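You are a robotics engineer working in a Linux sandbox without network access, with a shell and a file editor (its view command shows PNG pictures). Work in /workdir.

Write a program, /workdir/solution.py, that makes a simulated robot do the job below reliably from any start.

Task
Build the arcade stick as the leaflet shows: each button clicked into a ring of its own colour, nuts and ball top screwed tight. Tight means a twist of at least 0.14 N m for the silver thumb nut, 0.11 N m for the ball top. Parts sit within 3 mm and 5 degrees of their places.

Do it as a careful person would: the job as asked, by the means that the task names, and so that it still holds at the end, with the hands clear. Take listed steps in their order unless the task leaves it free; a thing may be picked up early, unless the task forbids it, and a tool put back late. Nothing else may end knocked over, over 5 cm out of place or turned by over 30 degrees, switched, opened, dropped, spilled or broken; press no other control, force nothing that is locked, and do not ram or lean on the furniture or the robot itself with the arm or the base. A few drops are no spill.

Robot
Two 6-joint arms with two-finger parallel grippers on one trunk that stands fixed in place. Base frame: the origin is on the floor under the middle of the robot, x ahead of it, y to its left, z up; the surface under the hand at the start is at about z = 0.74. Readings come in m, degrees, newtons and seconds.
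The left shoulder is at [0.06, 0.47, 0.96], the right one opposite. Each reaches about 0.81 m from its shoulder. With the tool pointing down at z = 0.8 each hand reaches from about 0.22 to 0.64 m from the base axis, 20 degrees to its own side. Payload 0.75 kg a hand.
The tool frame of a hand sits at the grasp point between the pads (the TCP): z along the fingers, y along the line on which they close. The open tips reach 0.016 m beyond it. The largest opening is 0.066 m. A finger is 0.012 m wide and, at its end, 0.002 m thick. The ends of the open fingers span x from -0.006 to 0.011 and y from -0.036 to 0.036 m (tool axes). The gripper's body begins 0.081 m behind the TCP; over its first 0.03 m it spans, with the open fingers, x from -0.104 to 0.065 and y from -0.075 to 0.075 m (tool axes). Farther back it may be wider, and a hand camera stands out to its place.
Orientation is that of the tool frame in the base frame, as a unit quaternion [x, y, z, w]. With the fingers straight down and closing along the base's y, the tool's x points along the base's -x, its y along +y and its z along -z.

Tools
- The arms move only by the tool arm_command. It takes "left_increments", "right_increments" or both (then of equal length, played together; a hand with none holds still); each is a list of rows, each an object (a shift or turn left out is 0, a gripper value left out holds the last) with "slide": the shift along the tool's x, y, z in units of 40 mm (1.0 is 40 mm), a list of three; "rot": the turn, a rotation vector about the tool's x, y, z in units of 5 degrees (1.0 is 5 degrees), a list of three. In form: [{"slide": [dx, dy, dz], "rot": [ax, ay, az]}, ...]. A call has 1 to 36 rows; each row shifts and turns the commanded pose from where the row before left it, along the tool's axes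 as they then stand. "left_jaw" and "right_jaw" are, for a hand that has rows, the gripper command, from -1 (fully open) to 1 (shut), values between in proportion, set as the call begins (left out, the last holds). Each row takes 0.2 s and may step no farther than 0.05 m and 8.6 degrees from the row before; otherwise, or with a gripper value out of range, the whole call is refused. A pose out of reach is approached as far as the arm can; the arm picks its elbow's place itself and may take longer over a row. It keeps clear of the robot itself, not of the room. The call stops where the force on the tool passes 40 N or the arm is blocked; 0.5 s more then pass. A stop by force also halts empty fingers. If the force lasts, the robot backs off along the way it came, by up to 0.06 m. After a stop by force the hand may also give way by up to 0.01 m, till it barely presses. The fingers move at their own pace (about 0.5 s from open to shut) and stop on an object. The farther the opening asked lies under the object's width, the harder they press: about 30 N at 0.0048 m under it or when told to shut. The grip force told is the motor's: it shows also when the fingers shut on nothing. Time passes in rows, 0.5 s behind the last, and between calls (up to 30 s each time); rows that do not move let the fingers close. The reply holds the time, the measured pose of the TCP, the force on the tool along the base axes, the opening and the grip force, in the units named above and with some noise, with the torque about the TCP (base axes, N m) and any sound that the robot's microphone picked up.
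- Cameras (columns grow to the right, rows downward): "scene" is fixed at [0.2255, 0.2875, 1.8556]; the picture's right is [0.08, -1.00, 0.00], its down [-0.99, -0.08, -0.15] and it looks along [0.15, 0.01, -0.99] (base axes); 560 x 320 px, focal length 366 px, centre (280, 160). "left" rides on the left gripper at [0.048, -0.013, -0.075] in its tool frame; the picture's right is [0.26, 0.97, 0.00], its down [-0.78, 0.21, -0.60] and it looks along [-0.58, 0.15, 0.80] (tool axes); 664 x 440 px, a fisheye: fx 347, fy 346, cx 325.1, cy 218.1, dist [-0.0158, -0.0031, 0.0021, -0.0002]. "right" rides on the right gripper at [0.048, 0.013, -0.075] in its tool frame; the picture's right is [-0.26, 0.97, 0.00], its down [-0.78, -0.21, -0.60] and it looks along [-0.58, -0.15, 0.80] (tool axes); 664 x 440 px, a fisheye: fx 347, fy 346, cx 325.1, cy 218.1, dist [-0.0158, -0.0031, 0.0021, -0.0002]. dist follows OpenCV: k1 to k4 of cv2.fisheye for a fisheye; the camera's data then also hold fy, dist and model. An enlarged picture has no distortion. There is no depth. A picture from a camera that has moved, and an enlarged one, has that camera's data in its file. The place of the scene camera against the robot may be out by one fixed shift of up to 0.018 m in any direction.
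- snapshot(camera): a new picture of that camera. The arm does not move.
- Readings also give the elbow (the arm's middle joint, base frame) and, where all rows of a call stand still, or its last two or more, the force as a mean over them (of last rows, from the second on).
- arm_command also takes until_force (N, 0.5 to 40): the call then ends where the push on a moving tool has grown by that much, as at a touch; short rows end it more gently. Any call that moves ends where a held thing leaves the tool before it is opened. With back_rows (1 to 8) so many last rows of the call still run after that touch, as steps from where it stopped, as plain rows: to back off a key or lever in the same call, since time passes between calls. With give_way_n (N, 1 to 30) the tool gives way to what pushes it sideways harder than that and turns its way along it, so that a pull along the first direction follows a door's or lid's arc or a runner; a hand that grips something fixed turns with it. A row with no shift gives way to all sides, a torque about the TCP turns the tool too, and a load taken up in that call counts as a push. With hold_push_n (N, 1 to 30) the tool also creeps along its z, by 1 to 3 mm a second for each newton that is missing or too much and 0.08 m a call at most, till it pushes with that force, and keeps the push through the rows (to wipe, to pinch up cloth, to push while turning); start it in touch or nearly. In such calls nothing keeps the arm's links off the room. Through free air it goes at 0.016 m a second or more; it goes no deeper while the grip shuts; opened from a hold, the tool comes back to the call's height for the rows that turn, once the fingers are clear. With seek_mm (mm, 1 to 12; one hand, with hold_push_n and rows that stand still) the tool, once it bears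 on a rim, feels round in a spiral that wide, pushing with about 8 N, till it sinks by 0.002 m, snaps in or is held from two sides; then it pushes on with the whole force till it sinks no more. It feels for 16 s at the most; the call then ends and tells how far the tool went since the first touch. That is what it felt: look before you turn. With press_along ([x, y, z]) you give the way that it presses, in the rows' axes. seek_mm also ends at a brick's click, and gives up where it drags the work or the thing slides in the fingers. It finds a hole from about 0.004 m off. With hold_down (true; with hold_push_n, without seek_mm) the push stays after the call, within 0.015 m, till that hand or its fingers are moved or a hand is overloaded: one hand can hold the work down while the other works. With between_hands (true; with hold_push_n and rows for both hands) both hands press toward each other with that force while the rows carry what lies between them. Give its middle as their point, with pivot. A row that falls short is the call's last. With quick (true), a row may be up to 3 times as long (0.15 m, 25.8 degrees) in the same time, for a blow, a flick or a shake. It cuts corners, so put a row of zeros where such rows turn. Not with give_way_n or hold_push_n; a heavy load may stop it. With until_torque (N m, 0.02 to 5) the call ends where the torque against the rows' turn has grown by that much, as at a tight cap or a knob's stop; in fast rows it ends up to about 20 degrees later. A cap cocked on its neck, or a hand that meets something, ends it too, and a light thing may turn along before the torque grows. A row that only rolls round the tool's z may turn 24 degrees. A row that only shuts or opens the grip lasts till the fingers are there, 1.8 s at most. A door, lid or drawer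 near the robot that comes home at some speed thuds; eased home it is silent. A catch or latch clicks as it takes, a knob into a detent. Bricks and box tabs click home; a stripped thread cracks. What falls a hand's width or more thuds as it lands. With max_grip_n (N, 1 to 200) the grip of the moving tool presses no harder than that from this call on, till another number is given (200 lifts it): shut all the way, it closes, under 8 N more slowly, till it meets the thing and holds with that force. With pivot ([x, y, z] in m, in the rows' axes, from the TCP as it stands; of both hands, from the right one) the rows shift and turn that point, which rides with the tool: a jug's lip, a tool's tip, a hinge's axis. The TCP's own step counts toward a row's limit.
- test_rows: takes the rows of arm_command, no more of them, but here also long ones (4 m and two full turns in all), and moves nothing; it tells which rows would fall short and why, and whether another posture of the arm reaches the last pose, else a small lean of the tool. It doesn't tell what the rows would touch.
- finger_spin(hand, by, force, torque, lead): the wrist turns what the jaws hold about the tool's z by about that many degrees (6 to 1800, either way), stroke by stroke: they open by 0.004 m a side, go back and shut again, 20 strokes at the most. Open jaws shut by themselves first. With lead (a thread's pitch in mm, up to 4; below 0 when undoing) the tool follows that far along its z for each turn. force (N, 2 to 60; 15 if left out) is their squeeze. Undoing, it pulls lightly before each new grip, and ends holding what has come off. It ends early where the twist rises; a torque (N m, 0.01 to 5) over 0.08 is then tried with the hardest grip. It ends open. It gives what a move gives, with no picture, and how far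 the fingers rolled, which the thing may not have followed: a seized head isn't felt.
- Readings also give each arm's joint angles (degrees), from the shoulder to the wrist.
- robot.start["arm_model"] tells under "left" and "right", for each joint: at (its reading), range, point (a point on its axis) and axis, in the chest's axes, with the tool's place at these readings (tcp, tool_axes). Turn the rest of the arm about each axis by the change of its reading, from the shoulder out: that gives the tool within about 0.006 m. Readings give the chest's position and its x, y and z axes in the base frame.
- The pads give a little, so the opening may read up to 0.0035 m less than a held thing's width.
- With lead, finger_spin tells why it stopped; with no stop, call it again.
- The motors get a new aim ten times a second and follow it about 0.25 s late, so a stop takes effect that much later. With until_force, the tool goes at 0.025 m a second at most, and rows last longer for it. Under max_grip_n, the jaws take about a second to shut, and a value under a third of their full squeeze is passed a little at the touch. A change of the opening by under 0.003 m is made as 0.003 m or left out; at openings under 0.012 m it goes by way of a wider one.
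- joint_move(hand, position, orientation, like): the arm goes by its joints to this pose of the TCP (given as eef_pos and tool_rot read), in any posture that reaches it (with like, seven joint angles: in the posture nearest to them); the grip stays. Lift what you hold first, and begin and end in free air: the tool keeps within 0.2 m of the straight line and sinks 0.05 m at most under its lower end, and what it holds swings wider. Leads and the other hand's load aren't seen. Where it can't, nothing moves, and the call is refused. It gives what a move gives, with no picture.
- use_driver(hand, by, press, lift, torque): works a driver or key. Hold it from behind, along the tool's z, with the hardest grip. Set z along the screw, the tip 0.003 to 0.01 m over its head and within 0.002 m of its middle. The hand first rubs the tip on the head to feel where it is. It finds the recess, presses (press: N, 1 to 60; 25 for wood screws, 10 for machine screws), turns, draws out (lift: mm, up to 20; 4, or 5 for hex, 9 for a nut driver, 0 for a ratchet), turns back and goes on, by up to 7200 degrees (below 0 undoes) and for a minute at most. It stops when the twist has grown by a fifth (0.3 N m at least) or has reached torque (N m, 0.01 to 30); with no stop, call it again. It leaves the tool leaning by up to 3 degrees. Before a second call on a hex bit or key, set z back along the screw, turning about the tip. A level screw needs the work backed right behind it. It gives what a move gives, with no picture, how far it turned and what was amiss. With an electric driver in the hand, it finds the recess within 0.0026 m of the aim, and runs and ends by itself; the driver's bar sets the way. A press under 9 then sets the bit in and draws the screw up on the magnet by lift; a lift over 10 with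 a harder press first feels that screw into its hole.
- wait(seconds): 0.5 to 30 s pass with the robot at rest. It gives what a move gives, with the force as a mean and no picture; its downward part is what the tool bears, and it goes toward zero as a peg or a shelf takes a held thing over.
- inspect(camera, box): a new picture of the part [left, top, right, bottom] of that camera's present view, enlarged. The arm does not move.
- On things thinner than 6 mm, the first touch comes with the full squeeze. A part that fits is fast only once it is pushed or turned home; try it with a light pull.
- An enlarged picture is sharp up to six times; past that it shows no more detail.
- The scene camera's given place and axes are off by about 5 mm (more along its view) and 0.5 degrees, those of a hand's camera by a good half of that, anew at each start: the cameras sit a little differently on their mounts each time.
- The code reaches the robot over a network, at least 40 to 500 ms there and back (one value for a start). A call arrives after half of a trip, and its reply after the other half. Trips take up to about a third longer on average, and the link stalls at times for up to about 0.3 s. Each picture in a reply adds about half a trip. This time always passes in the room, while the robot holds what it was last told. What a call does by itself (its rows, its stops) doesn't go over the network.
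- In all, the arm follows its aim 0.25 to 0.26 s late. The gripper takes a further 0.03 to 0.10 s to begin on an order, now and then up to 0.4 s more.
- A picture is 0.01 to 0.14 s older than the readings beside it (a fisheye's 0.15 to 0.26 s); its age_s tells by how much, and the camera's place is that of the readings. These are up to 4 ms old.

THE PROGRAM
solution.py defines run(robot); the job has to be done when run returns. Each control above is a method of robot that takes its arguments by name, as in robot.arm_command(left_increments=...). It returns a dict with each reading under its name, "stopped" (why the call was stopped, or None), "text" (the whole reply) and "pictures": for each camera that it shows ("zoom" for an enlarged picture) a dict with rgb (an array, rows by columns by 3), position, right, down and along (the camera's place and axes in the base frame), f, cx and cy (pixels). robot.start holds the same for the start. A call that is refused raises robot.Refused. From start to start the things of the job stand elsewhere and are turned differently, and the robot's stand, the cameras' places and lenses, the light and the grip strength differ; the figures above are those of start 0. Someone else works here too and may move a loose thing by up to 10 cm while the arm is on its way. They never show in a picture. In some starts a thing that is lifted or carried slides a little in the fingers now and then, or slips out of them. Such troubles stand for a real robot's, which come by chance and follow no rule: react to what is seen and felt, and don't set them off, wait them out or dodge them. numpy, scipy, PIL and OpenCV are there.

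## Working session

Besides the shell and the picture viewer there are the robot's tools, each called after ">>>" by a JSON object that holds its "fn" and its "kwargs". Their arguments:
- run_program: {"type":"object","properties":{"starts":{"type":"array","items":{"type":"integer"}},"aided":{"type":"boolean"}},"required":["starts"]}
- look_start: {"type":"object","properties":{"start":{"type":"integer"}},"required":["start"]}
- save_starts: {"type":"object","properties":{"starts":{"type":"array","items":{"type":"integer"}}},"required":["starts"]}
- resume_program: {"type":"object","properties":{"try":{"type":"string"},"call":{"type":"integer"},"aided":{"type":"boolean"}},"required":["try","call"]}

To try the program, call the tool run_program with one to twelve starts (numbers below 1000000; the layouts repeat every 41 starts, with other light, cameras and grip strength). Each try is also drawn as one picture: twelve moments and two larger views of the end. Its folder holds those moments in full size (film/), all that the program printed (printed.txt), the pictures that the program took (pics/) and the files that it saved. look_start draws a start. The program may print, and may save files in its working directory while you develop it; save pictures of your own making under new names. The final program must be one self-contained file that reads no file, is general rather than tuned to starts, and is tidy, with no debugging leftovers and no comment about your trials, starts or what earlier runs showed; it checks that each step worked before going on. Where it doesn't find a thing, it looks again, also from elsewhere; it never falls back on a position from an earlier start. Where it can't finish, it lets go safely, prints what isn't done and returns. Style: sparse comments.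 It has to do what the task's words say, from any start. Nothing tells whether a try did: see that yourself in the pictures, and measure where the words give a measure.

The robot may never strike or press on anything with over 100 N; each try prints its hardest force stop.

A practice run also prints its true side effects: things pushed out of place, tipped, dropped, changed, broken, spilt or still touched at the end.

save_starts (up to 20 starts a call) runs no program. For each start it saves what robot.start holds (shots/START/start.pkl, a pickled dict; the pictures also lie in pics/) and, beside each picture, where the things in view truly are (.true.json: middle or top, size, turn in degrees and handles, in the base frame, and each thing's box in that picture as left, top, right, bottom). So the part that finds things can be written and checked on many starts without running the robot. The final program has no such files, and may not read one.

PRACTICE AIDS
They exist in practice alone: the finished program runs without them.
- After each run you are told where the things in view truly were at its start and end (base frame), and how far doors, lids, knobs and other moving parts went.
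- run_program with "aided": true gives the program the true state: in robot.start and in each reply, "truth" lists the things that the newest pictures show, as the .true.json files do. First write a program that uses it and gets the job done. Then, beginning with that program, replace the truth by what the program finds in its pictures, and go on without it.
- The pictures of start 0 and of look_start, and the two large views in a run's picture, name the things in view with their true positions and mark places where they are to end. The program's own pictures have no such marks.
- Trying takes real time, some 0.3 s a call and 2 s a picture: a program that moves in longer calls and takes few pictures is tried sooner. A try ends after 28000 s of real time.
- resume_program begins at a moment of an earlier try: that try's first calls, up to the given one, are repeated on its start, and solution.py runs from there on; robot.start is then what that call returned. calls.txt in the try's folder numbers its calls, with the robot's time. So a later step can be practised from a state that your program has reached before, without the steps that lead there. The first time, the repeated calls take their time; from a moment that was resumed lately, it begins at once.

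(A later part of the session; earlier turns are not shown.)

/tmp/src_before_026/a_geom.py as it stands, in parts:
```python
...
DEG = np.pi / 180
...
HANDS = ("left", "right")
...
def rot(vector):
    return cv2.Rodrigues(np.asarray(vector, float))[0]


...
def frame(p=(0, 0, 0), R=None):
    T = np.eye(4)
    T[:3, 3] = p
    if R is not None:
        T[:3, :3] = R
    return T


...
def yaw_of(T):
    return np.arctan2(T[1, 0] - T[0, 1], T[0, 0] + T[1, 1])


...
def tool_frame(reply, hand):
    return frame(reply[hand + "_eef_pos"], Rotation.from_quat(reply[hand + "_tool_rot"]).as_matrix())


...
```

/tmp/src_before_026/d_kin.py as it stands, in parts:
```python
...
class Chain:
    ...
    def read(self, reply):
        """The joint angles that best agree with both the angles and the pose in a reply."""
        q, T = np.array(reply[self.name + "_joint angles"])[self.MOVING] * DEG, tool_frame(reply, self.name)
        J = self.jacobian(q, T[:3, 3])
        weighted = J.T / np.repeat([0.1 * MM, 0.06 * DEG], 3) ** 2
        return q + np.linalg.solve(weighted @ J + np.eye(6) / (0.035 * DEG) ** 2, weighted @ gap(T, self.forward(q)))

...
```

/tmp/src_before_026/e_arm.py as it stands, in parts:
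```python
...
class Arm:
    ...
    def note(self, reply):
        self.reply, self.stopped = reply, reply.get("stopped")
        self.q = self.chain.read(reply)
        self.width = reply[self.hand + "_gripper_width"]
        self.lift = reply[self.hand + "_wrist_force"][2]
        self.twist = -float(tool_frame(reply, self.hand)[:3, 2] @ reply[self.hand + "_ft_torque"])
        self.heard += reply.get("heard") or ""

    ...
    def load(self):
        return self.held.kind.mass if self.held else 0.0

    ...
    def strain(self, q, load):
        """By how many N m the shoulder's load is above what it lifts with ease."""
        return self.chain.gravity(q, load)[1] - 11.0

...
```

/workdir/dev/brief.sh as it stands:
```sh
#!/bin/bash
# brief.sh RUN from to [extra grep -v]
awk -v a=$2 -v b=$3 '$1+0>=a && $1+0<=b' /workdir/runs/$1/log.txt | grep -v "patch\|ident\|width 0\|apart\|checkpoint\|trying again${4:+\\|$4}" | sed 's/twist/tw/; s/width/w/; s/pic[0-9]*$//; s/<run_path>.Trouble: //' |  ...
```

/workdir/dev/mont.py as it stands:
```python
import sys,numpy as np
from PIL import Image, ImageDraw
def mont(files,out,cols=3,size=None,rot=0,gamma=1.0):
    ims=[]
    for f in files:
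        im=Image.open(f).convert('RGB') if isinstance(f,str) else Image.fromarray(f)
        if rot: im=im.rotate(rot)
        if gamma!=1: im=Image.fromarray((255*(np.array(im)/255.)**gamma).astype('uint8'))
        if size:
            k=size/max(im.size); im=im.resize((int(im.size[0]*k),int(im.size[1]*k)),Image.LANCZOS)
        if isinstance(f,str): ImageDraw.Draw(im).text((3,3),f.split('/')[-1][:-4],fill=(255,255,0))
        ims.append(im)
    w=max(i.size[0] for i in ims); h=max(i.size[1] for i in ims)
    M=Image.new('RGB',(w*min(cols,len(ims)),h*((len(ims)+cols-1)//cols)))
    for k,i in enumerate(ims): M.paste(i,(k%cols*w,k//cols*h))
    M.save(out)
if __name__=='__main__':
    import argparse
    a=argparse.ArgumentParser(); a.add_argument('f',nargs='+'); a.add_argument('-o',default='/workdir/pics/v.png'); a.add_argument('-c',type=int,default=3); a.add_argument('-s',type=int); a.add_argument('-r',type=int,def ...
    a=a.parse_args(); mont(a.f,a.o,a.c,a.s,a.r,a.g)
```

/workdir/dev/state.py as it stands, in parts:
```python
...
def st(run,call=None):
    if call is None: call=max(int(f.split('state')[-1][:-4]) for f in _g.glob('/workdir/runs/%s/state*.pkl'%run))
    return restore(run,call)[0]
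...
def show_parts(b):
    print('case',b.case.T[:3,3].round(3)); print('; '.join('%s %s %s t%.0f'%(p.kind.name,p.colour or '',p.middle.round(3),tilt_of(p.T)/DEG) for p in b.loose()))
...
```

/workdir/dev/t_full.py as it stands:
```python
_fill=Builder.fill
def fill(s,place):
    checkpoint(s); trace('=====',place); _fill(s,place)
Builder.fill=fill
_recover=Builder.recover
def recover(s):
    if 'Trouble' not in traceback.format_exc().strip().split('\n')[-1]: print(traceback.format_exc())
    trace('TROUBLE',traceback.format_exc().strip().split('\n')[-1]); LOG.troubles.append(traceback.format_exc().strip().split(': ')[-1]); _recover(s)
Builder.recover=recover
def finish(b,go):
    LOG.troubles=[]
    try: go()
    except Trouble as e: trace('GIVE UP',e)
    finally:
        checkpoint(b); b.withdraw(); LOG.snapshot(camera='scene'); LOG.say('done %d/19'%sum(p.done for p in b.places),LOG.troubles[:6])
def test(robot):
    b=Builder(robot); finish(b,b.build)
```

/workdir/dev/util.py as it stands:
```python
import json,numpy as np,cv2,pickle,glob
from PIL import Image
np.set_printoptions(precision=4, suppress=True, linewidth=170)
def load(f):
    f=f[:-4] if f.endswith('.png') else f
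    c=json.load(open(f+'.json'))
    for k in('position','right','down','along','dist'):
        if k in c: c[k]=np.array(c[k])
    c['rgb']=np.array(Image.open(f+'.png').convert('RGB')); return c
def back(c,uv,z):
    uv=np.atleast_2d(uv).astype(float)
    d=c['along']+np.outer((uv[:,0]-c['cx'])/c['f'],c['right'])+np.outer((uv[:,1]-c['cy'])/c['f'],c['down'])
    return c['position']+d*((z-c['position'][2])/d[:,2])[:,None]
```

```bash
cd /workdir; ls runs | tail -12; dev/brief.sh 026_start18 95 260 | head -120
```

```text
025_start6
025_start8
026_start1
026_start11
026_start12
026_start13
026_start14
026_start18
026_start2
026_start3
026_start5
026_start8
96  grip board 0.65/450 [-0. -0.1 -0. -0.1 0.2 -0.1]
96  track left 0.62/110 [-0.1 0.4 0.2 0. -0.1 0. ]
97  tap [-0. -0.] [-0.2336 -0.3013]
    4 sinks -> [ 0.5 -0.3  0.3 -0.2 -0.  -0.1] 6.2
105  track left 0.64/259 [ 0. -0. -0.4 -0. -0.1 -0.2]
106  measure board 0.56/686 [ 0.4 -0.9 -0.2 -0.5 0.9 0.1]
106  ===== the weight at (-33, -40) mm in the case
112  TROUBLE the weight cannot be brought to its place
118  track left 0.89/847 [-0.4 -0.2 -0.2 0. 0. 0.1]
124  TROUBLE the weight cannot be brought to its place
130  track left 0.89/839 [-0.1 0.1 -0.1 0. 0. 0. ]
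130  route drag [12. 18. 2.] [0.044 0. 0.0138] [0.609 0.254 0.746] 20.7
132  measure weight 0.58/234 [ 0.1 -0.7 -1.3 -0. -0.2 -0.2]
140  TROUBLE the weight cannot be brought to its place
146  track left 0.87/816 [ 0.1 -0.2 -0.1 -0. -0. -0.1]
146  route drag [ -6. -15. 1.] [0. 0. 0.0109] [0.61 0.254 0.746] 17.02
148  measure weight 0.79/234 [ 0.1 -0.1 -0.4 -0.3 -0.2 0. ]
159  grasp [ 0. -0.9 0.7 -1. 0.1 -0.2] opening 0.039 lift 2.2
160  drag 22 [0.61 0.254 0.77 ] [0.599 0.462 0.77 ] 0.6122 0.5389
161  dragged [ 0.4 -0.9 0.7 0. 0.3 -0.7] 0.0336
165  route weight left [0. 0. 0.] [0.598 0.46 0.747] [0.457 0.238 0.752] 3.788
167  measure weight 0.60/234 [-2.5 -1.1 -1.7 0.2 -0.1 -0.8]
174  grasp [0.5 0.4 0.6 0. 0. 0.2] opening 0.046 lift 0.8
177  hoist [49.4 50. 83.3] 1.181 0.8606
178  hoist [48.7 52.7 92.9] 0.7378 0.8596
179  hoist [46.2 54.2 95.4] 0.5295 0.8773
180  hoist [43.7 58.3 95.2] 0.2626 0.8817
181  hoist [41.3 64.3 93.1] -0.06284 0.8757
182  grip weight 0.56/182 [ 0.5 1.2 1.6 0.5 -0.6 -0.2]
184  grip weight 0.68/180 [ 0.2 2.3 1.4 -0.8 -0. -0.3]
184  track left 0.68/164 [-0.2 0.4 0.1 -0. -0. 0.1]
186  grip weight 0.72/184 [ 0.3 0.4 0.4 -0.7 -0.4 0.1]
186  track left 0.45/148 [ 0. 0.1 -0.2 0. -0. -0.1]
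188  grip weight 0.78/184 [ 0.3 0.4 0.3 -0.8 -0.4 0. ]
188  track left 0.48/119 [ 0. 0.1 -0.2 0.1 0.1 0.1]
191  tap [-0. -0.] [0.0258 0.4673]
    6 sinks -> [ 0.7 -1.3 -1.4 -0.2 -0.   0.1] 11.7
202  track left 0.55/411 [ 0. 0.1 -0.1 0. -0. 0.1]
203  measure weight 0.77/234 [ 1.2 -0.8 0. 0.3 -0.1 0.1]
203  ===== the lever unit at (0, 78) mm in the case
203  route lever unit left [0. 0. 0.] [0.58 0.564 0.743] [0.49 0.357 0.752] 0.1233
205  measure lever unit 0.51/552 [ 1.3 0.9 1.9 0.5 -0.7 0.2]
207  TROUBLE the lever unit shows in two places
213  track left 0.85/727 [-0.5 0.3 -0. -0. -0. 0.1]
217  TROUBLE the lever unit cannot be brought to its place
223  track left 0.83/762 [-0.3 0. -0.3 0. 0. -0. ]
226  survey right [-0.14 -0.28 0. ] left 303 ['lever unit']
229  survey left [ 0.02 -0.2 -0. ] left 276 ['lever unit']
231  survey left [ 0.02 -0.04 -0. ] left 251 ['lever unit']
234  survey left [-0.02 0.04 0. ] left 237 ['lever unit']
237  survey left [-0.06 0.08 0. ] left 233 []
237  route lever unit left [0. 0. 0.] [0.583 0.567 0.743] [0.489 0.357 0.752] 0.7541
239  measure lever unit 0.54/553 [-2.5 -2.1 1.4 0.2 -0.6 0. ]
243  measure lever unit 0.49/547 [ 0.2 0.1 1. 0.2 -0.3 -0.1]
247  grasp [-0.1 0.1 -0.7 -0. -0.1 0.4] opening 0.064 lift 1
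250  grip lever unit 0.47/545 [-0.4 -0. -0. -0.6 1.1 -0.3]
252  grip lever unit 0.46/547 [-0. 0.2 0.5 -0.4 -0. -0.7]
252  track left 0.62/419 [ 0.4 -0.4 -0.3 0. 0. -0. ]
254  grip lever unit 0.45/546 [ 0.2 0. -0.1 0.3 -0.3 0.7]
254  track left 0.56/435 [ 0.1 0.3 -0. -0. 0. 0.1]
256  grip lever unit 0.47/545 [-0.1 -0.1 0. -0.4 0.1 -0.1]
256  track left 0.58/428 [ 0.1 -0.1 0.1 0. -0. -0. ]
258  tap [-0. -0.] [ 0.5051 -0.0502]
```

```bash
cd /workdir; dev/brief.sh 026_start18 1215 1330 | head -90
```

```text
1216  track left 0.81/484 [ 0.1 -0.3 0.5 0. 0.1 -0.1]
1217  measure button 0.68/169 [-0.1 0.8 0.2 -0.2 0.3 0. ]
1220  > arm_command {'heard': 'snap'}
1220  press 16 22.8 [-0.4 0.1 0.5 -0.2 -0.1 0.1]
1222  ===== the washer at (0, 78) mm in the case
1222  route washer left [ 0. -30. 0.] [0.621 0.078 0.758] [0.491 0.355 0.808] 5.646
1224  measure washer 0.75/283 [ 0.5 0.6 1. 0.1 -0.1 0. ]
1230  grasp [ 0.7 0.2 0.3 0.3 0. -0. ] opening 0.052 lift -0.4
1233  grip washer 0.70/233 [ 1.5 -0.5 -0.7 -1. 0.4 0. ]
1234  > arm_command {'stopped': 'stopped in row 5 (left hand): the arm was blocked; the commanded pose is now the m
1234  TROUBLE the left arm was stopped on its way: stopped in row 5 (left hand): the arm was blocked; the commanded
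1235  > arm_command {'stops so far': 1}
1236  > arm_command {'stops so far': 1}
1237  > arm_command {'stops so far': 1}
1238  grip washer 0.69/234 [ 0.5 -0.4 -0.3 0.2 0.7 0. ]
1239  > arm_command {'stops so far': 1}
1240  > arm_command {'stops so far': 1}
1241  > arm_command {'stops so far': 1}
1242  > arm_command {'stops so far': 1}
1243  > arm_command {'stops so far': 1}
1244  > arm_command {'stops so far': 1}
1245  > arm_command {'stops so far': 1}
1246  track left 0.58/640 [-7.8 4.1 0.3 0. -0.1 -1. ]
1247  > arm_command {'stops so far': 1}
1249  measure sleeve 0.17/335 [ 3.7 5.9 -0.3 0. -0.3 -0. ]
1249  gone sleeve [ 0.5012 -0.1029 0.7615]
1253  > arm_command {'stops so far': 1}
1254  TROUBLE the washer cannot be brought to its place
1255  > arm_command {'stops so far': 1}
1256  > arm_command {'stops so far': 1}
1257  > arm_command {'stops so far': 1}
1258  > arm_command {'stops so far': 1}
1259  > arm_command {'stops so far': 1}
1260  track left 0.75/567 [ 0. -0.3 0.5 -0. -0. -0.1]
1261  > arm_command {'stops so far': 1}
1265  > arm_command {'stops so far': 1}
1266  TROUBLE the washer cannot be brought to its place
1267  > arm_command {'stops so far': 1}
1268  > arm_command {'stops so far': 1}
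1269  > arm_command {'stops so far': 1}
1270  > arm_command {'stops so far': 1}
1271  > arm_command {'stops so far': 1}
1272  track left 0.76/567 [ 0. 0.1 0.5 0. -0. 0. ]
1273  > arm_command {'stops so far': 1}
1277  > arm_command {'stops so far': 1}
1278  TROUBLE the washer cannot be brought to its place
1279  > arm_command {'stops so far': 1}
1280  > arm_command {'stops so far': 1}
1281  > arm_command {'stops so far': 1}
1282  > arm_command {'stops so far': 1}
1283  > arm_command {'stops so far': 1}
1284  track left 0.75/565 [ 0.1 -0. 0.5 -0. -0. 0.1]
1285  > arm_command {'stops so far': 1}
1289  > arm_command {'stops so far': 1}
1290  TROUBLE the washer cannot be brought to its place
1291  > arm_command {'stops so far': 1}
1292  > arm_command {'stops so far': 1}
1293  > arm_command {'stops so far': 1}
1294  > arm_command {'stops so far': 1}
1295  > arm_command {'stops so far': 1}
1296  track left 0.75/565 [-0.3 -0. 0.6 -0. -0. -0. ]
1297  > arm_command {'stops so far': 1}
1301  > arm_command {'stops so far': 1}
1302  TROUBLE the washer cannot be brought to its place
1303  > arm_command {'stops so far': 1}
1304  > arm_command {'stops so far': 1}
1305  > arm_command {'stops so far': 1}
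1306  > arm_command {'stops so far': 1}
1307  > arm_command {'stops so far': 1}
1308  track left 0.75/566 [-0. -0.1 0.5 -0. -0. -0. ]
1309  > arm_command {'stops so far': 1}
1313  > arm_command {'stops so far': 1}
1314  TROUBLE the washer cannot be brought to its place
1315  > arm_command {'stops so far': 1}
1316  > arm_command {'stops so far': 1}
1317  > arm_command {'stops so far': 1}
1318  > arm_command {'stops so far': 1}
1319  > arm_command {'stops so far': 1}
1320  track left 0.76/570 [ 0.2 0.1 0.6 -0. -0. 0.1]
1321  > arm_command {'stops so far': 1}
1325  > arm_command {'stops so far': 1}
1326  TROUBLE the washer cannot be brought to its place
1327  > arm_command {'stops so far': 1}
1328  > arm_command {'stops so far': 1}
1329  > arm_command {'stops so far': 1}
1330  > arm_command {'stops so far': 1}
```

```bash
cd /workdir; cat > /tmp/a.py <<'E'
exec(open('/workdir/dev/state.py').read())
run='026_start18'
L=pickle.load(open('runs/%s/log.pkl'%run,'rb'))
b=st(run,1222); show_parts(b); a=b.arms[0]
print('easel',[ (b.site@T)[:3,3].round(3) for T in b.easels], yaw_of(b.easels[0])/DEG)
for i in range(1228,1246):
    n,k,r,p=L[i]
    if 'left_eef_pos' in r:
        a.note(r); print(i+1,n,len(k.get('left_increments',[])),a.T[:3,3].round(3),(a.q/DEG).round(1),np.round(r['left_wrist_force'],0),'%.1f'%(a.width*1e3), 'g %.1f'%a.strain(a.q,0))
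print(L[1233][2]['text'][:600])
n,k,r,p=L[1233]
a.note(L[1231][2]); T=tool_frame(L[1231][2],'left')
for row in k['left_increments']:
    T=T@frame(np.array(row['slide'])*.04,rot(np.array(row.get('rot',[0,0,0]))*5*DEG)); print(T[:3,3].round(3),end=' ')
E
python3 /tmp/a.py
```

```text
case [0.491 0.277 0.748]
washer  [0.621 0.078 0.759] t0; ball top red [ 0.411 -0.036  0.767] t0; sleeve orange [ 0.501 -0.103  0.761] t0
easel [array([0.766, 0.352, 0.736])] -3.2609634351266346
1229 arm_command 1 [0.62  0.081 0.772] [ 37.5  65.1  41.9 -12.3  44.2  19.4] [-4.  3.  1.] 52.1 g -0.4
1230 arm_command 1 [0.619 0.08  0.772] [ 37.5  65.1  41.8 -11.9  44.4  18.8] [-2.  1. -0.] 52.1 g -0.4
1231 arm_command 3 [0.619 0.08  0.771] [ 37.5  65.2  41.7 -11.8  44.6  18.8] [-4.  2.  0.] 38.4 g -0.4
1232 arm_command 6 [0.616 0.081 0.773] [ 37.4  64.9  41.6 -11.   45.8  18.2] [ 17. -11. -11.] 37.8 g -0.4
1234 arm_command 21 [0.607 0.085 0.791] [37.7 64.9 36.7 -9.8 55.7 16. ] [ 2. -0.  1.] 37.8 g -0.4
1235 arm_command 1 [0.607 0.085 0.79 ] [37.7 64.9 36.8 -9.8 55.6 16. ] [ 2. -1.  1.] 37.8 g -0.4
1236 arm_command 6 [0.603 0.088 0.797] [37.7 63.6 37.7 -9.7 57.1 16. ] [ 0. -1. -2.] 37.8 g -0.4
1237 arm_command 13 [0.521 0.006 0.789] [45.9 54.7 59.5 -3.3 35.6 -0.1] [-1.  1.  0.] 37.8 g -0.9
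1239 arm_command 5 [0.522 0.007 0.766] [45.9 57.2 59.6 -3.6 32.7  0.4] [ 0. -0.  2.] 37.8 g -0.9
1240 arm_command 6 [0.523 0.006 0.765] [45.9 57.2 59.9 -3.8 31.7  0.9] [-4.  4. 14.] 37.8 g -0.9
1241 arm_command 1 [0.523 0.005 0.766] [45.9 57.2 59.9 -3.9 31.5  1. ] [-0.  2.  2.] 37.8 g -0.9
1242 arm_command 3 [0.525 0.006 0.766] [45.8 57.2 60.  -3.9 31.2  1. ] [ 2. -1.  2.] 51.7 g -0.9
1243 arm_command 6 [0.514 0.016 0.783] [45.8 52.5 65.4 -3.9 31.4  1.1] [ 3. -4. -1.] 51.9 g -1.1
1244 arm_command 3 [0.514 0.017 0.784] [45.8 52.3 65.9 -4.  30.8  1.3] [ 3. -3. -2.] 65.7 g -1.1
1245 arm_command 11 [0.498 0.286 0.917] [12.9 33.2 72.9 24.3 85.5 46.6] [ 3. -0. -1.] 65.7 g -2.7
time: 1718.7
left_eef_pos: [0.6062, 0.0832, 0.7913]
left_tool_rot: [0.216, 0.953, -0.019, 0.211]
left_wrist_force: [2.1, -0.5, 1.4]
left_ft_torque: [0.02, 0.07, 0.02]
left_gripper_width: 0.0378
left_gripper_force: 29.9
left_joint angles: [37.7, 64.9, 0.0, 36.8, -9.8, 55.7, 16.0]
left_elbow: [0.295, 0.288, 1.034]
right_eef_pos: [0.2775, -0.3782, 1.001]
right_tool_rot: [-0.028, 1.0, -0.01, 0.006]
right_wrist_force: [0.4, 0.0, 0.1]
right_ft_torque: [-0.01, 0.0, 0.01]
right_gripper_width: 0.0659
right_gripper_force: 0.1
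right_joint angles: [24.0, -22.3, 0.0, 123.7, -1.4, 78.4, 21.0]
right_elbow: [
[0.613 0.081 0.782] [0.615 0.078 0.814] [0.615 0.078 0.842] [0.615 0.077 0.871] [0.615 0.077 0.882] [0.615 0.077 0.882] [0.613 0.093 0.878] [0.606 0.122 0.877] [0.598 0.152 0.877] [0.588 0.179 0.876] [0.578 0.207 0.875] [0.566 0.233 0.875] [0.553 0.258 0.875] [0.539 0.283 0.874] [0.524 0.306 0.874] [0.508 0.328 0.874] [0.491 0.348 0.874] [0.484 0.356 0.874] [0.484 0.356 0.874] [0.482 0.358 0.858] [0.482 0.358 0.858] 
```

```bash
cd /workdir; awk '$1+0>=205 && $1+0<=217' runs/026_start18/log.txt | cut -c1-150; python3 - <<'E'
import json,glob
for s in range(20):
    f=glob.glob('shots/%d/pics/*scene*.true.json'%s)
    if not f: f=glob.glob('shots/%d/**/*.true.json'%s,recursive=True)
    t=[x for g in glob.glob('shots/%d/**/*.true.json'%s,recursive=True) for x in (lambda j: j if isinstance(j,list) else j.get('things',j))(json.load(open(g)))]
    d={x['name']:x for x in t}
    p=[v for k,v in d.items() if 'panel' in k]
    if p: c=p[0].get('centre') or p[0].get('top'); print(s,'case %.3f %.3f'%(c[0]+.035,c[1]-.3),end='; ')
E
```

```text
 205  324s measure lever unit 0.51/552 [ 1.3  0.9  1.9  0.5 -0.7  0.2] pic205
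 207  324s   ident lever unit tilt 0 filled 0.69 merit -0.21 None 0.15/488 [21.6 -6.2  7.5  0.   0.   0. ] pic207
 207  324s   ident washer tilt 0 filled 0.22 merit -0.41 None 0.12/282 [  7.5 -12.6   7.4   0.    0.    0. ] pic207
 207  324s   ident lever unit tilt 92 filled 0.97 merit 0.02 None 0.42/440 [ 4.4 -5.1 26.6  0.   0.   0. ] pic207
 207  324s   ident washer tilt 23 filled 0.32 merit -0.41 None 0.11/290 [13.4  6.1  5.   0.   0.   0. ] pic207
 207  324s patch [0.774 0.54  0.738] girth 19.5 None hidden 0.31 -> lever unit
 207  324s TROUBLE <run_path>.Trouble: the lever unit shows in two places
 213  340s track left 0.85/727 [-0.5  0.3 -0.  -0.  -0.   0.1] pic213
 217  351s TROUBLE <run_path>.Trouble: the lever unit cannot be brought to its place
0 case 0.440 0.328; 1 case 0.440 0.328; 2 case 0.440 0.278; 3 case 0.440 0.078; 4 case 0.440 0.078; 5 case 0.440 0.278; 6 case 0.440 0.178; 7 case 0.390 0.228; 8 case 0.390 0.128; 9 case 0.440 0.178; 10 case 0.440 0.278; 11 case 0.440 0.128; 12 case 0.440 0.078; 13 case 0.440 0.078; 14 case 0.440 0.078; 15 case 0.440 0.278; 16 case 0.440 0.278; 17 case 0.440 0.278; 18 case 0.490 0.278; 19 case 0.440 0.228; 
```

```bash
cd /workdir; cat src/d_kin.py | sed -n 1,125p
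```

```text
# ---------------------------------------------------------------- kinematics

class Chain:
    """The six joints of one arm: shoulder yaw and pitch, elbow, and a spherical wrist."""

    MOVING = [0, 1, 3, 4, 5, 6]

    def __init__(self, start, hand):
        model = start["arm_model"][hand]
        points, moving = np.array(model["point"]), self.MOVING
        self.name = hand
        self.side = np.sign(model["axis"][0][2])
        self.shoulder = points[1] + start["chest position"]
        self.limits = np.array(model["range"])[moving] * DEG
        q = np.array(model["at"])[moving] * DEG
        upper = (rot_z(self.side * q[0]) @ rot_y(q[1])).T @ (points[3] - points[1])
        self.upper = upper * [1, 0, 1]
        self.fore = norm(points[5] - points[3])
        self.hand = norm(model["tcp"] - points[5])

    def links(self, q):
        """The tool's frame, and a point on and the direction of each joint's axis."""
        s = self.side
        R1 = rot_z(s * q[0])
        elbow = self.shoulder + R1 @ rot_y(q[1]) @ self.upper
        R3 = R1 @ rot_y(q[1] + q[2])
        wrist = elbow + self.fore * R3[:, 2]
        R5 = R3 @ rot_z(s * q[3]) @ rot_y(q[4])
        points = np.array([self.shoulder, self.shoulder, elbow, wrist, wrist, wrist])
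        axes = np.array([s * UP, R1[:, 1], R1[:, 1], s * R3[:, 2], R5[:, 1], s * R5[:, 2]])
        return frame(wrist + self.hand * R5[:, 2], R5 @ rot_z(s * q[5])), points, axes

    def forward(self, q):
        return self.links(q)[0]

    def jacobian(self, q, point):
        _, points, axes = self.links(q)
        return np.vstack([np.cross(axes, point - points).T, axes.T])

    def read(self, reply):
        """The joint angles that best agree with both the angles and the pose in a reply."""
        q, T = np.array(reply[self.name + "_joint angles"])[self.MOVING] * DEG, tool_frame(reply, self.name)
        J = self.jacobian(q, T[:3, 3])
        weighted = J.T / np.repeat([0.1 * MM, 0.06 * DEG], 3) ** 2
        return q + np.linalg.solve(weighted @ J + np.eye(6) / (0.035 * DEG) ** 2, weighted @ gap(T, self.forward(q)))

    def gravity(self, q, load=0.0):
        """Rough torques that the links' weight and a load in kg put on the joints."""
        T, points, axes = self.links(q)
        middles = np.array([points[1] + points[2], points[2] + points[3], points[3] + T[:3, 3], 2 * T[:3, 3]]) / 2
        masses = np.array([0.8, 0.9, 0.9, load]) * (np.arange(4) >= np.array([0, 0, 1, 1, 2, 2])[:, None])
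        moments = masses @ middles - masses.sum(1)[:, None] * points
        return 9.81 * (axes[:, 1] * moments[:, 0] - axes[:, 0] * moments[:, 1])

    def inverse(self, T, spare=0.0):
        """Elbow-up joint angles for a pose; None where less than `spare` of the reach would be left."""
        d = T[:3, 3] - self.hand * T[:3, 2] - self.shoulder
        a, b, c = norm(self.upper), self.fore, norm(d)
        if spare and not 0.1 < c < a + b - spare:
            return None
        c = min(c, a + b - 1e-6)
        bend = np.arctan2(self.upper[0], self.upper[2])
        yaw = np.arctan2(d[1], d[0])
        pitch = np.arctan2(np.hypot(d[0], d[1]), d[2]) - np.arccos((a * a + c * c - b * b) / (2 * a * c)) - bend
        elbow = np.arccos((c * c - a * a - b * b) / (2 * a * b)) + bend
        W = (rot_z(yaw) @ rot_y(pitch + elbow)).T @ T[:3, :3]
        q = np.array([self.side * yaw, pitch, elbow, self.side * np.arctan2(W[1, 2], W[0, 2]),
                      np.arccos(np.clip(W[2, 2], -1, 1)), self.side * np.arctan2(W[2, 1], -W[2, 0])])
        return q

    def between(self, q0, q1, shares):
        """Joint angles along a way that keeps the tool's height and its distance from the shoulder even."""
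        ends = []
        for q in (q0, q1):
            T = self.forward(q)
            d = T[:3, 3] - self.shoulder
            azimuth = np.arctan2(d[1], d[0])
            ends.append(np.r_[azimuth, np.hypot(d[0], d[1]), d[2], rot_z(-azimuth) @ T[:3, 2], q[5]])
        way = []
        for share in shares:
            azimuth, radius, height, *axis, roll = ends[0] + share * (ends[1] - ends[0])
            R = rot_z(azimuth)
            T = frame(self.shoulder + R @ [radius, 0, height], R @ swing(-UP, unit(axis)) @ DOWN)
            way.append(np.r_[self.inverse(T)[:5], roll])
        return way

    def allows(self, q, spare):
        margin = 2 * DEG + spare * 3
        return bool(np.all((q > self.limits[:, 0] + margin) & (q < self.limits[:, 1] - margin)))


class Landmark:
    """A thing at rest whose place T is estimated along with the arms' errors."""

    def __init__(self, T, covariance):
        self.T, self.prior, self.stiffness = T, T, np.linalg.inv(covariance)


class Geometry:
    """Where an arm's tool and camera truly are for given joint readings."""

    SPREAD = np.r_[3 * MM, 3 * MM, 3 * MM, np.array([0.5, 0.5, 0.1]) * DEG,
                   np.array([2, 1.5, 1.5, 4, 2, 2]) * DEG,
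                   np.array([0.001, 0.08, 0.1, 0.4, 0.3, 0.001]) * DEG,
                   4 * MM, 4 * MM, 4 * MM, np.full(3, 0.3 * DEG)]

    def __init__(self, chain, mount):
        self.chain, self.given_mount = chain, mount
        self.set(np.zeros(24))

    def set(self, errors):
        self.errors = errors
        self.base = nudged(frame(self.chain.shoulder), errors[:6]) @ frame(-self.chain.shoulder)
        self.mount = nudged(self.given_mount, errors[18:])

    def true_joints(self, q, load):
        return q + self.errors[6:12] + self.errors[12:18] * self.chain.gravity(q, load)

    def tool(self, q, load=0.0):
        return self.base @ self.chain.forward(self.true_joints(q, load))

    def joints(self, T, load=0.0, spare=0.002):
        """The readings at which the tool is truly at T, or None."""
```

```bash
cd /workdir; for r in runs/026_*; do echo $r $(grep TROUBLE $r/log.txt | sed 's/.*Trouble: //' | cut -c1-45 | sort | uniq -c | tr -s ' ' | tr '\n' ';'); done; cat dev/crop.py | head -30; cat dev/t_part.py
```

```text
runs/026_start1
runs/026_start11 1 the fingers missed the nut; 1 the nut is not where it was;
runs/026_start12 2 a button did not click in; 1 the sleeve is not where it was;
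runs/026_start13 3 no ball top was found; 2 the ball top did not go in; 3 the ball top does not show in its place; 2 the nut does not show in its place; 4 the weight is not on its seat;
runs/026_start14 8 something is in the fingers' way at the nut; 2 the nut is not where it was;
runs/026_start18 1 the left arm was stopped on its way: stopped ; 1 the lever unit cannot be brought to its place; 1 the lever unit shows in two places; 7 the washer cannot be brought to its place; 3 the weight cannot be brought to its place;
runs/026_start2 1 the lever unit is not where it was; 1 the right arm was stopped on its way: stopped;
runs/026_start3 1 the button is not where it was; 1 the weight did not go in; 1 the weight is not on its seat;
runs/026_start5 8 the board cannot be brought to its place;
runs/026_start8 1 the weight is not where it was;
"""crop.py RUN call... : crops round each traced part fit, raw above, with the fit below"""
exec(open('/workdir/dev/state.py').read()); exec(open('/workdir/dev/core.py').read().split('_cache={}')[1].join(['_cache={}','']).replace('load(F','_load(F'))
run=sys.argv[1]; A,B=[],[]; S=200
for c in sys.argv[2:]:
    if '/' in c: run,c=c.split('/')
    X=[x for x in runlog(run)[2] if x['call']==int(c) and x['tag'] not in('track',)]; x=max(X,key=lambda x:x['score'])
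    v=fitview(run,x); u=x['uv']; m=(u.max(0)+u.min(0))/2; h=max(np.ptp(u,axis=0).max()*.9,30); k=S/2/h
    M=np.array([[k,0,S/2-k*m[0]],[0,k,S/2-k*m[1]]]); im=cv2.warpAffine((255*(v.rgb/255.)**.7).astype('u1'),M,(S,S),flags=cv2.INTER_CUBIC); j=im.copy()
    for p in u@M[:,:2].T+M[:,2]: cv2.circle(j,tuple((p*16).astype(int)),12,(255,0,255),-1,cv2.LINE_AA,4)
    cv2.putText(im,'%s %.2f'%(c,x['score']),(2,14),0,.5,(255,255,0),1); A.append(im); B.append(j)
cv2.imwrite('/workdir/pics/v.png',np.vstack([np.hstack(A),np.hstack(B)])[...,::-1])
exec(open('/workdir/dev/t_full.py').read())
_put=Builder.put_in
_offer=Builder.offer
def offer(s,arm,seat,entry,pose):
    if arm.held.kind is BALL and not LOG.extra.get('seen'):
        LOG.extra['seen']=1
        for _ in range(1): v=arm.picture(apply(arm.T@arm.grip,[0,0,.0]),0.1)
    return _offer(s,arm,seat,entry,pose)
Builder.offer=offer
def test(robot):
    b=Builder(robot); b.places=[p for p in b.places if p.kind not in (NUT,BUTTON)]; finish(b,b.build)
```

```bash
cd /workdir; grep -n "out of reach" runs/026_*/log.txt | cut -c1-260 | head; cat > /tmp/a.py <<'E'
exec(open('/workdir/dev/state.py').read())
import glob
for run in sorted(glob.glob('runs/02[3-6]*')):
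    L=pickle.load(open(run+'/log.pkl','rb')); S=pickle.load(open(run+'/start.pkl','rb'))
    best={}
    for i,(n,k,r,p) in enumerate(L):
        for h in HANDS:
            if n=='arm_command' and h+'_increments' in k:
                T=tool_frame(r,h); w=T[:3,3]-0.2*T[:3,2]
                bad=any('out of reach' in x for x in r)
                if bad: print(run[5:],i+1,h,'OOR wrist',w.round(3),'tcp',T[:3,3].round(3),'x',T[:3,0].round(2),np.round(r[h+'_joint angles']))
                elif w[0]<best.get(h,(9,))[0]: best[h]=(w[0],w.round(3),T[:3,3].round(3))
    if '026' in run: print('   ',run[5:],[(h[0],*v[1:]) for h,v in best.items()])
E
python3 /tmp/a.py | sed 's/array//g' | cut -c1-170
```

```text
runs/026_start14/log.txt:461: 645  962s    > arm_command {'right hand out of reach, approached as far as the arm can': "row 15 (row 15: the arm would meet the robot's body; short by 0.003 m and 0.0 degrees)"}
runs/026_start14/log.txt:463: 647  963s    > arm_command {'right hand out of reach, approached as far as the arm can': "row 2 (row 2: the arm would meet the robot's body; short by 0.009 m and 0.0 degrees)"}
runs/026_start14/log.txt:464: 648  964s    > arm_command {'right hand out of reach, approached as far as the arm can': "row 1 (row 1: the arm would meet the robot's body; short by 0.005 m and 0.0 degrees)"}
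runs/026_start14/log.txt:465: 649  965s    > arm_command {'right hand out of reach, approached as far as the arm can': "row 1 (row 1: the arm would meet the robot's body; short by 0.004 m and 0.0 degrees)"}
runs/026_start14/log.txt:466: 650  966s    > arm_command {'right hand out of reach, approached as far as the arm can': "row 2 (row 2: the arm would meet the robot's body; short by 0.008 m and 0.0 degrees)"}
runs/026_start14/log.txt:467: 651  968s    > arm_command {'right hand out of reach, approached as far as the arm can': "row 2 (row 2: the arm would meet the robot's body; short by 0.007 m and 0.0 degrees)"}
runs/026_start14/log.txt:468: 652  968s    > arm_command {'right hand out of reach, approached as far as the arm can': "row 1 (row 1: the arm would meet the robot's body; short by 0.005 m and 0.0 degrees)"}
runs/026_start14/log.txt:469: 653  970s    > arm_command {'right hand out of reach, approached as far as the arm can': "row 2 (row 2: the arm would meet the robot's body; short by 0.004 m and 0.0 degrees)"}
runs/026_start14/log.txt:574: 811 1194s    > arm_command {'right hand out of reach, approached as far as the arm can': "row 1 (row 1: the arm would meet the robot's body; short by 0.02 m and 2.0 degrees)"}
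runs/026_start14/log.txt:575: 812 1194s    > arm_command {'right hand out of reach, approached as far as the arm can': "row 1 (row 1: the arm would meet the robot's body; short by 0.005 m and 1.0 degrees)"}
    026_start1 [('r', ([ 0.239, -0.088,  1.155]), ([0.285, 0.007, 0.985])), ('l', ([0.125, 0.798, 1.146]), ([0.252, 0.712, 1.018]))]
    026_start11 [('r', ([0.235, 0.025, 0.973]), ([0.3  , 0.074, 0.79 ])), ('l', ([0.257, 0.199, 1.234]), ([0.321, 0.22 , 1.046]))]
    026_start12 [('r', ([ 0.21 , -0.206,  0.987]), ([ 0.266, -0.2  ,  0.795])), ('l', ([0.239, 0.16 , 1.217]), ([0.328, 0.178, 1.039]))]
    026_start13 [('r', ([ 0.229, -0.137,  0.959]), ([ 0.265, -0.037,  0.79 ])), ('l', ([0.247, 0.554, 1.128]), ([0.286, 0.519, 0.935]))]
026_start14 645 right OOR wrist [0.237 0.067 0.933] tcp [ 0.264 -0.048  0.772] x [ 0.22 -0.78  0.59] [ 72.  61.   0.  53. -18.  98. -31.]
026_start14 647 right OOR wrist [0.237 0.067 0.932] tcp [ 0.264 -0.048  0.771] x [ 0.22 -0.78  0.59] [ 72.  61.   0.  53. -18.  98. -31.]
026_start14 648 right OOR wrist [0.237 0.068 0.932] tcp [ 0.264 -0.048  0.771] x [ 0.22 -0.78  0.59] [ 72.  61.   0.  53. -18.  98. -31.]
026_start14 649 right OOR wrist [0.237 0.068 0.933] tcp [ 0.264 -0.046  0.77 ] x [ 0.21 -0.78  0.59] [ 72.  61.   0.  53. -18.  98. -30.]
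026_start14 650 right OOR wrist [0.237 0.067 0.932] tcp [ 0.264 -0.046  0.77 ] x [ 0.21 -0.78  0.58] [ 72.  61.   0.  53. -18.  98. -30.]
026_start14 651 right OOR wrist [0.237 0.067 0.928] tcp [ 0.264 -0.047  0.766] x [ 0.21 -0.78  0.59] [ 72.  62.   0.  53. -18.  97. -30.]
026_start14 652 right OOR wrist [0.238 0.068 0.928] tcp [ 0.264 -0.046  0.766] x [ 0.21 -0.78  0.58] [ 72.  62.   0.  53. -18.  97. -30.]
026_start14 653 right OOR wrist [0.238 0.068 0.928] tcp [ 0.264 -0.046  0.766] x [ 0.21 -0.78  0.58] [ 72.  62.   0.  53. -18.  97. -30.]
026_start14 811 right OOR wrist [0.239 0.066 0.952] tcp [ 0.244 -0.021  0.772] x [ 0.07 -0.9   0.43] [ 72.  59.   0.  54.  -9.  92. -21.]
026_start14 812 right OOR wrist [0.239 0.066 0.952] tcp [ 0.244 -0.021  0.772] x [ 0.07 -0.9   0.43] [ 72.  59.   0.  54.  -9.  92. -21.]
026_start14 813 right OOR wrist [0.239 0.066 0.952] tcp [ 0.244 -0.021  0.772] x [ 0.07 -0.9   0.43] [ 72.  59.   0.  54.  -9.  92. -21.]
026_start14 814 right OOR wrist [0.239 0.066 0.952] tcp [ 0.244 -0.021  0.772] x [ 0.07 -0.9   0.43] [ 72.  58.   0.  54.  -9.  92. -21.]
026_start14 815 right OOR wrist [0.239 0.066 0.952] tcp [ 0.244 -0.021  0.772] x [ 0.07 -0.9   0.43] [ 72.  58.   0.  54.  -9.  92. -21.]
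026_start14 816 right OOR wrist [0.239 0.065 0.952] tcp [ 0.244 -0.021  0.772] x [ 0.07 -0.9   0.43] [ 72.  58.   0.  54.  -9.  92. -21.]
026_start14 817 right OOR wrist [0.239 0.065 0.952] tcp [ 0.244 -0.021  0.772] x [ 0.07 -0.9   0.43] [ 72.  58.   0.  54.  -9.  92. -21.]
026_start14 818 right OOR wrist [0.239 0.065 0.952] tcp [ 0.244 -0.022  0.772] x [ 0.07 -0.9   0.43] [ 72.  58.   0.  54.  -9.  92. -21.]
026_start14 819 right OOR wrist [0.239 0.065 0.952] tcp [ 0.244 -0.022  0.772] x [ 0.07 -0.9   0.43] [ 72.  58.   0.  54.  -9.  92. -21.]
026_start14 820 right OOR wrist [0.239 0.065 0.952] tcp [ 0.244 -0.022  0.772] x [ 0.07 -0.9   0.43] [ 72.  58.   0.  54.  -9.  92. -21.]
026_start14 821 right OOR wrist [0.239 0.065 0.952] tcp [ 0.244 -0.022  0.772] x [ 0.07 -0.9   0.43] [ 72.  58.   0.  54.  -9.  92. -21.]
026_start14 835 right OOR wrist [0.239 0.065 0.953] tcp [ 0.244 -0.02   0.772] x [ 0.07 -0.9   0.43] [ 72.  58.   0.  54.  -9.  91. -21.]
026_start14 836 right OOR wrist [0.239 0.065 0.953] tcp [ 0.244 -0.02   0.772] x [ 0.07 -0.9   0.43] [ 72.  58.   0.  54.  -9.  91. -21.]
026_start14 837 right OOR wrist [0.239 0.065 0.953] tcp [ 0.244 -0.02   0.772] x [ 0.07 -0.9   0.43] [ 72.  58.   0.  54.  -9.  91. -21.]
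026_start14 838 right OOR wrist [0.239 0.065 0.953] tcp [ 0.244 -0.02   0.772] x [ 0.07 -0.9   0.43] [ 72.  58.   0.  54.  -9.  91. -21.]
026_start14 839 right OOR wrist [0.239 0.065 0.953] tcp [ 0.244 -0.02   0.772] x [ 0.07 -0.9   0.43] [ 72.  58.   0.  54.  -9.  91. -21.]
026_start14 840 right OOR wrist [0.239 0.065 0.953] tcp [ 0.244 -0.021  0.772] x [ 0.07 -0.9   0.43] [ 72.  58.   0.  54.  -9.  91. -21.]
026_start14 841 right OOR wrist [0.239 0.065 0.953] tcp [ 0.244 -0.021  0.772] x [ 0.07 -0.9   0.43] [ 72.  58.   0.  54.  -9.  91. -21.]
026_start14 842 right OOR wrist [0.239 0.064 0.953] tcp [ 0.244 -0.021  0.772] x [ 0.07 -0.9   0.43] [ 72.  58.   0.  54.  -9.  91. -21.]
026_start14 843 right OOR wrist [0.239 0.064 0.953] tcp [ 0.244 -0.021  0.772] x [ 0.07 -0.9   0.43] [ 72.  58.   0.  54.  -9.  91. -21.]
026_start14 844 right OOR wrist [0.239 0.065 0.953] tcp [ 0.244 -0.021  0.772] x [ 0.07 -0.9   0.43] [ 72.  58.   0.  54.  -9.  91. -21.]
026_start14 845 right OOR wrist [0.239 0.065 0.953] tcp [ 0.244 -0.021  0.772] x [ 0.07 -0.9   0.43] [ 72.  58.   0.  54.  -9.  91. -21.]
026_start14 859 right OOR wrist [0.239 0.066 0.953] tcp [ 0.245 -0.02   0.772] x [ 0.07 -0.9   0.43] [ 72.  59.   0.  53.  -9.  92. -21.]
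026_start14 860 right OOR wrist [0.239 0.066 0.953] tcp [ 0.245 -0.02   0.772] x [ 0.07 -0.9   0.43] [ 72.  59.   0.  53.  -9.  92. -21.]
026_start14 861 right OOR wrist [0.239 0.066 0.953] tcp [ 0.245 -0.02   0.772] x [ 0.07 -0.9   0.43] [ 72.  59.   0.  53.  -9.  92. -21.]
026_start14 862 right OOR wrist [0.239 0.066 0.953] tcp [ 0.245 -0.02   0.772] x [ 0.07 -0.9   0.43] [ 72.  59.   0.  53.  -9.  92. -21.]
026_start14 863 right OOR wrist [0.239 0.066 0.953] tcp [ 0.245 -0.02   0.772] x [ 0.07 -0.9   0.43] [ 72.  59.   0.  53.  -9.  92. -21.]
026_start14 864 right OOR wrist [0.239 0.066 0.953] tcp [ 0.245 -0.02   0.772] x [ 0.07 -0.9   0.43] [ 72.  59.   0.  53.  -9.  92. -21.]
026_start14 865 right OOR wrist [0.239 0.066 0.953] tcp [ 0.245 -0.02   0.772] x [ 0.07 -0.9   0.43] [ 72.  59.   0.  53.  -9.  92. -21.]
026_start14 866 right OOR wrist [0.239 0.066 0.953] tcp [ 0.245 -0.02   0.772] x [ 0.07 -0.9   0.43] [ 72.  59.   0.  53.  -9.  92. -21.]
026_start14 867 right OOR wrist [0.239 0.066 0.953] tcp [ 0.245 -0.02   0.772] x [ 0.07 -0.9   0.43] [ 72.  59.   0.  53.  -9.  92. -21.]
026_start14 868 right OOR wrist [0.239 0.066 0.953] tcp [ 0.245 -0.02   0.772] x [ 0.07 -0.9   0.43] [ 72.  59.   0.  53.  -9.  92. -21.]
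026_start14 869 right OOR wrist [0.239 0.066 0.953] tcp [ 0.245 -0.02   0.772] x [ 0.07 -0.9   0.43] [ 72.  59.   0.  53.  -9.  92. -21.]
026_start14 883 right OOR wrist [0.238 0.066 0.953] tcp [ 0.245 -0.02   0.772] x [ 0.07 -0.9   0.43] [ 72.  58.   0.  54. -10.  92. -21.]
026_start14 884 right OOR wrist [0.238 0.066 0.953] tcp [ 0.245 -0.02   0.772] x [ 0.07 -0.9   0.43] [ 72.  58.   0.  54. -10.  91. -21.]
026_start14 885 right OOR wrist [0.238 0.066 0.953] tcp [ 0.245 -0.02   0.772] x [ 0.07 -0.9   0.43] [ 72.  58.   0.  54. -10.  91. -21.]
026_start14 886 right OOR wrist [0.238 0.065 0.953] tcp [ 0.245 -0.02   0.772] x [ 0.07 -0.9   0.43] [ 72.  58.   0.  54. -10.  91. -21.]
026_start14 887 right OOR wrist [0.238 0.065 0.953] tcp [ 0.245 -0.02   0.772] x [ 0.07 -0.9   0.43] [ 72.  58.   0.  54. -10.  91. -21.]
026_start14 888 right OOR wrist [0.238 0.065 0.953] tcp [ 0.245 -0.02   0.772] x [ 0.07 -0.9   0.43] [ 72.  58.   0.  54. -10.  91. -21.]
026_start14 889 right OOR wrist [0.238 0.065 0.953] tcp [ 0.245 -0.02   0.772] x [ 0.07 -0.9   0.43] [ 72.  58.   0.  54. -10.  91. -21.]
026_start14 890 right OOR wrist [0.238 0.065 0.953] tcp [ 0.245 -0.021  0.772] x [ 0.07 -0.9   0.43] [ 72.  58.   0.  54. -10.  91. -21.]
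026_start14 891 right OOR wrist [0.238 0.065 0.953] tcp [ 0.245 -0.021  0.772] x [ 0.07 -0.9   0.43] [ 72.  58.   0.  54. -10.  91. -21.]
026_start14 892 right OOR wrist [0.238 0.065 0.953] tcp [ 0.245 -0.021  0.772] x [ 0.07 -0.9   0.43] [ 72.  58.   0.  54. -10.  91. -21.]
026_start14 893 right OOR wrist [0.238 0.064 0.953] tcp [ 0.245 -0.021  0.772] x [ 0.07 -0.9   0.43] [ 72.  58.   0.  54. -10.  91. -21.]
026_start14 908 right OOR wrist [0.243 0.064 0.941] tcp [ 0.246 -0.028  0.763] x [ 0.07 -0.89  0.46] [ 71.  60.   0.  54.  -9.  92. -22.]
026_start14 909 right OOR wrist [0.243 0.064 0.941] tcp [ 0.246 -0.028  0.763] x [ 0.07 -0.89  0.46] [ 71.  60.   0.  54.  -9.  92. -22.]
026_start14 910 right OOR wrist [0.243 0.064 0.941] tcp [ 0.246 -0.028  0.764] x [ 0.07 -0.89  0.46] [ 71.  60.   0.  54.  -9.  92. -22.]
026_start14 911 right OOR wrist [0.243 0.064 0.941] tcp [ 0.246 -0.028  0.764] x [ 0.07 -0.89  0.46] [ 71.  60.   0.  54.  -9.  92. -22.]
026_start14 913 right OOR wrist [0.241 0.059 0.945] tcp [ 0.246 -0.028  0.765] x [ 0.06 -0.9   0.44] [ 71.  58.   0.  56. -10.  90. -21.]
026_start14 927 right OOR wrist [0.239 0.066 0.953] tcp [ 0.245 -0.02   0.772] x [ 0.07 -0.9   0.43] [ 72.  59.   0.  54. -10.  92. -21.]
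026_start14 928 right OOR wrist [0.24  0.066 0.953] tcp [ 0.245 -0.02   0.772] x [ 0.07 -0.9   0.43] [ 72.  59.   0.  54. -10.  92. -21.]
026_start14 929 right OOR wrist [0.239 0.066 0.953] tcp [ 0.245 -0.02   0.772] x [ 0.07 -0.9   0.43] [ 72.  59.   0.  54. -10.  92. -21.]
026_start14 930 right OOR wrist [0.239 0.066 0.953] tcp [ 0.245 -0.02   0.772] x [ 0.07 -0.9   0.43] [ 72.  59.   0.  54. -10.  92. -21.]
026_start14 931 right OOR wrist [0.239 0.066 0.953] tcp [ 0.245 -0.02   0.772] x [ 0.07 -0.9   0.43] [ 72.  59.   0.  54. -10.  92. -21.]
026_start14 932 right OOR wrist [0.239 0.066 0.953] tcp [ 0.245 -0.021  0.772] x [ 0.07 -0.9   0.43] [ 72.  59.   0.  54. -10.  92. -21.]
026_start14 933 right OOR wrist [0.239 0.066 0.953] tcp [ 0.245 -0.021  0.772] x [ 0.07 -0.9   0.43] [ 72.  59.   0.  54. -10.  92. -21.]
026_start14 934 right OOR wrist [0.239 0.066 0.953] tcp [ 0.245 -0.021  0.772] x [ 0.07 -0.9   0.43] [ 72.  59.   0.  54. -10.  92. -21.]
026_start14 935 right OOR wrist [0.239 0.065 0.953] tcp [ 0.245 -0.021  0.772] x [ 0.07 -0.9   0.43] [ 72.  59.   0.  54. -10.  92. -21.]
026_start14 936 right OOR wrist [0.239 0.065 0.953] tcp [ 0.245 -0.021  0.772] x [ 0.07 -0.9   0.43] [ 72.  59.   0.  54. -10.  92. -21.]
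026_start14 937 right OOR wrist [0.239 0.066 0.953] tcp [ 0.245 -0.021  0.772] x [ 0.07 -0.9   0.43] [ 72.  59.   0.  54. -10.  92. -21.]
026_start14 951 right OOR wrist [0.239 0.063 0.953] tcp [ 0.244 -0.022  0.772] x [ 0.07 -0.9   0.43] [ 72.  58.   0.  55.  -9.  91. -21.]
026_start14 952 right OOR wrist [0.239 0.064 0.953] tcp [ 0.244 -0.023  0.772] x [ 0.07 -0.9   0.43] [ 72.  58.   0.  55.  -9.  91. -21.]
026_start14 953 right OOR wrist [0.239 0.063 0.953] tcp [ 0.244 -0.023  0.772] x [ 0.07 -0.9   0.43] [ 72.  58.   0.  55.  -9.  91. -21.]
026_start14 954 right OOR wrist [0.239 0.063 0.953] tcp [ 0.244 -0.023  0.772] x [ 0.07 -0.9   0.43] [ 72.  58.   0.  55.  -9.  91. -21.]
026_start14 955 right OOR wrist [0.239 0.063 0.953] tcp [ 0.244 -0.023  0.772] x [ 0.07 -0.9   0.43] [ 72.  58.   0.  55. -10.  91. -21.]
026_start14 956 right OOR wrist [0.239 0.063 0.953] tcp [ 0.244 -0.023  0.772] x [ 0.07 -0.9   0.43] [ 72.  58.   0.  55. -10.  91. -21.]
026_start14 957 right OOR wrist [0.239 0.063 0.953] tcp [ 0.244 -0.023  0.772] x [ 0.07 -0.9   0.43] [ 72.  58.   0.  55. -10.  91. -21.]
026_start14 958 right OOR wrist [0.239 0.063 0.953] tcp [ 0.244 -0.023  0.772] x [ 0.07 -0.9   0.43] [ 72.  58.   0.  55. -10.  91. -21.]
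026_start14 959 right OOR wrist [0.239 0.063 0.953] tcp [ 0.244 -0.023  0.772] x [ 0.07 -0.9   0.43] [ 72.  58.   0.  55. -10.  91. -21.]
026_start14 960 right OOR wrist [0.239 0.064 0.952] tcp [ 0.244 -0.023  0.772] x [ 0.07 -0.9   0.43] [ 72.  58.   0.  55. -10.  91. -21.]
026_start14 961 right OOR wrist [0.239 0.064 0.952] tcp [ 0.244 -0.023  0.772] x [ 0.07 -0.9   0.43] [ 72.  58.   0.  55. -10.  91. -21.]
026_start14 976 right OOR wrist [0.243 0.063 0.94 ] tcp [ 0.246 -0.027  0.762] x [ 0.08 -0.89  0.45] [ 71.  60.   0.  54.  -9.  92. -22.]
026_start14 977 right OOR wrist [0.243 0.063 0.94 ] tcp [ 0.246 -0.027  0.762] x [ 0.08 -0.89  0.45] [ 71.  60.   0.  54.  -9.  92. -22.]
026_start14 978 right OOR wrist [0.243 0.063 0.94 ] tcp [ 0.246 -0.027  0.762] x [ 0.08 -0.89  0.45] [ 71.  60.   0.  54.  -9.  92. -22.]
026_start14 979 right OOR wrist [0.243 0.063 0.94 ] tcp [ 0.246 -0.027  0.762] x [ 0.08 -0.89  0.45] [ 71.  60.   0.  54.  -9.  92. -22.]
026_start14 980 right OOR wrist [0.243 0.063 0.941] tcp [ 0.246 -0.027  0.762] x [ 0.08 -0.89  0.45] [ 71.  60.   0.  54.  -9.  92. -22.]
026_start14 981 right OOR wrist [0.243 0.063 0.941] tcp [ 0.246 -0.027  0.762] x [ 0.08 -0.89  0.45] [ 71.  60.   0.  54.  -9.  92. -22.]
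    026_start14 [('r', ([0.234, 0.084, 0.965]), ([ 0.26 , -0.028,  0.802])), ('l', ([0.243, 0.148, 1.217]), ([0.334, 0.176, 1.042]))]
    026_start18 [('r', ([0.243, 0.079, 0.965]), ([0.306, 0.02 , 0.785])), ('l', ([0.243, 0.094, 1.163]), ([0.345, 0.212, 1.037]))]
    026_start2 [('r', ([ 0.253, -0.017,  0.995]), ([ 0.281, -0.018,  0.797])), ('l', ([0.183, 0.772, 1.157]), ([0.297, 0.678, 1.022]))]
    026_start3 [('r', ([ 0.231, -0.117,  1.173]), ([ 0.316, -0.089,  0.994])), ('l', ([0.244, 0.155, 1.221]), ([0.334, 0.177, 1.044]))]
    026_start5 [('r', ([0.259, 0.009, 1.226]), ([0.32 , 0.051, 1.04 ])), ('l', ([0.187, 0.773, 1.16 ]), ([0.296, 0.68 , 1.021]))]
    026_start8 [('r', ([ 0.258, -0.113,  1.189]), ([ 0.284, -0.062,  0.997])), ('l', ([ 0.253, -0.051,  1.   ]), ([ 0.264, -0.046,  0.801]))]
```

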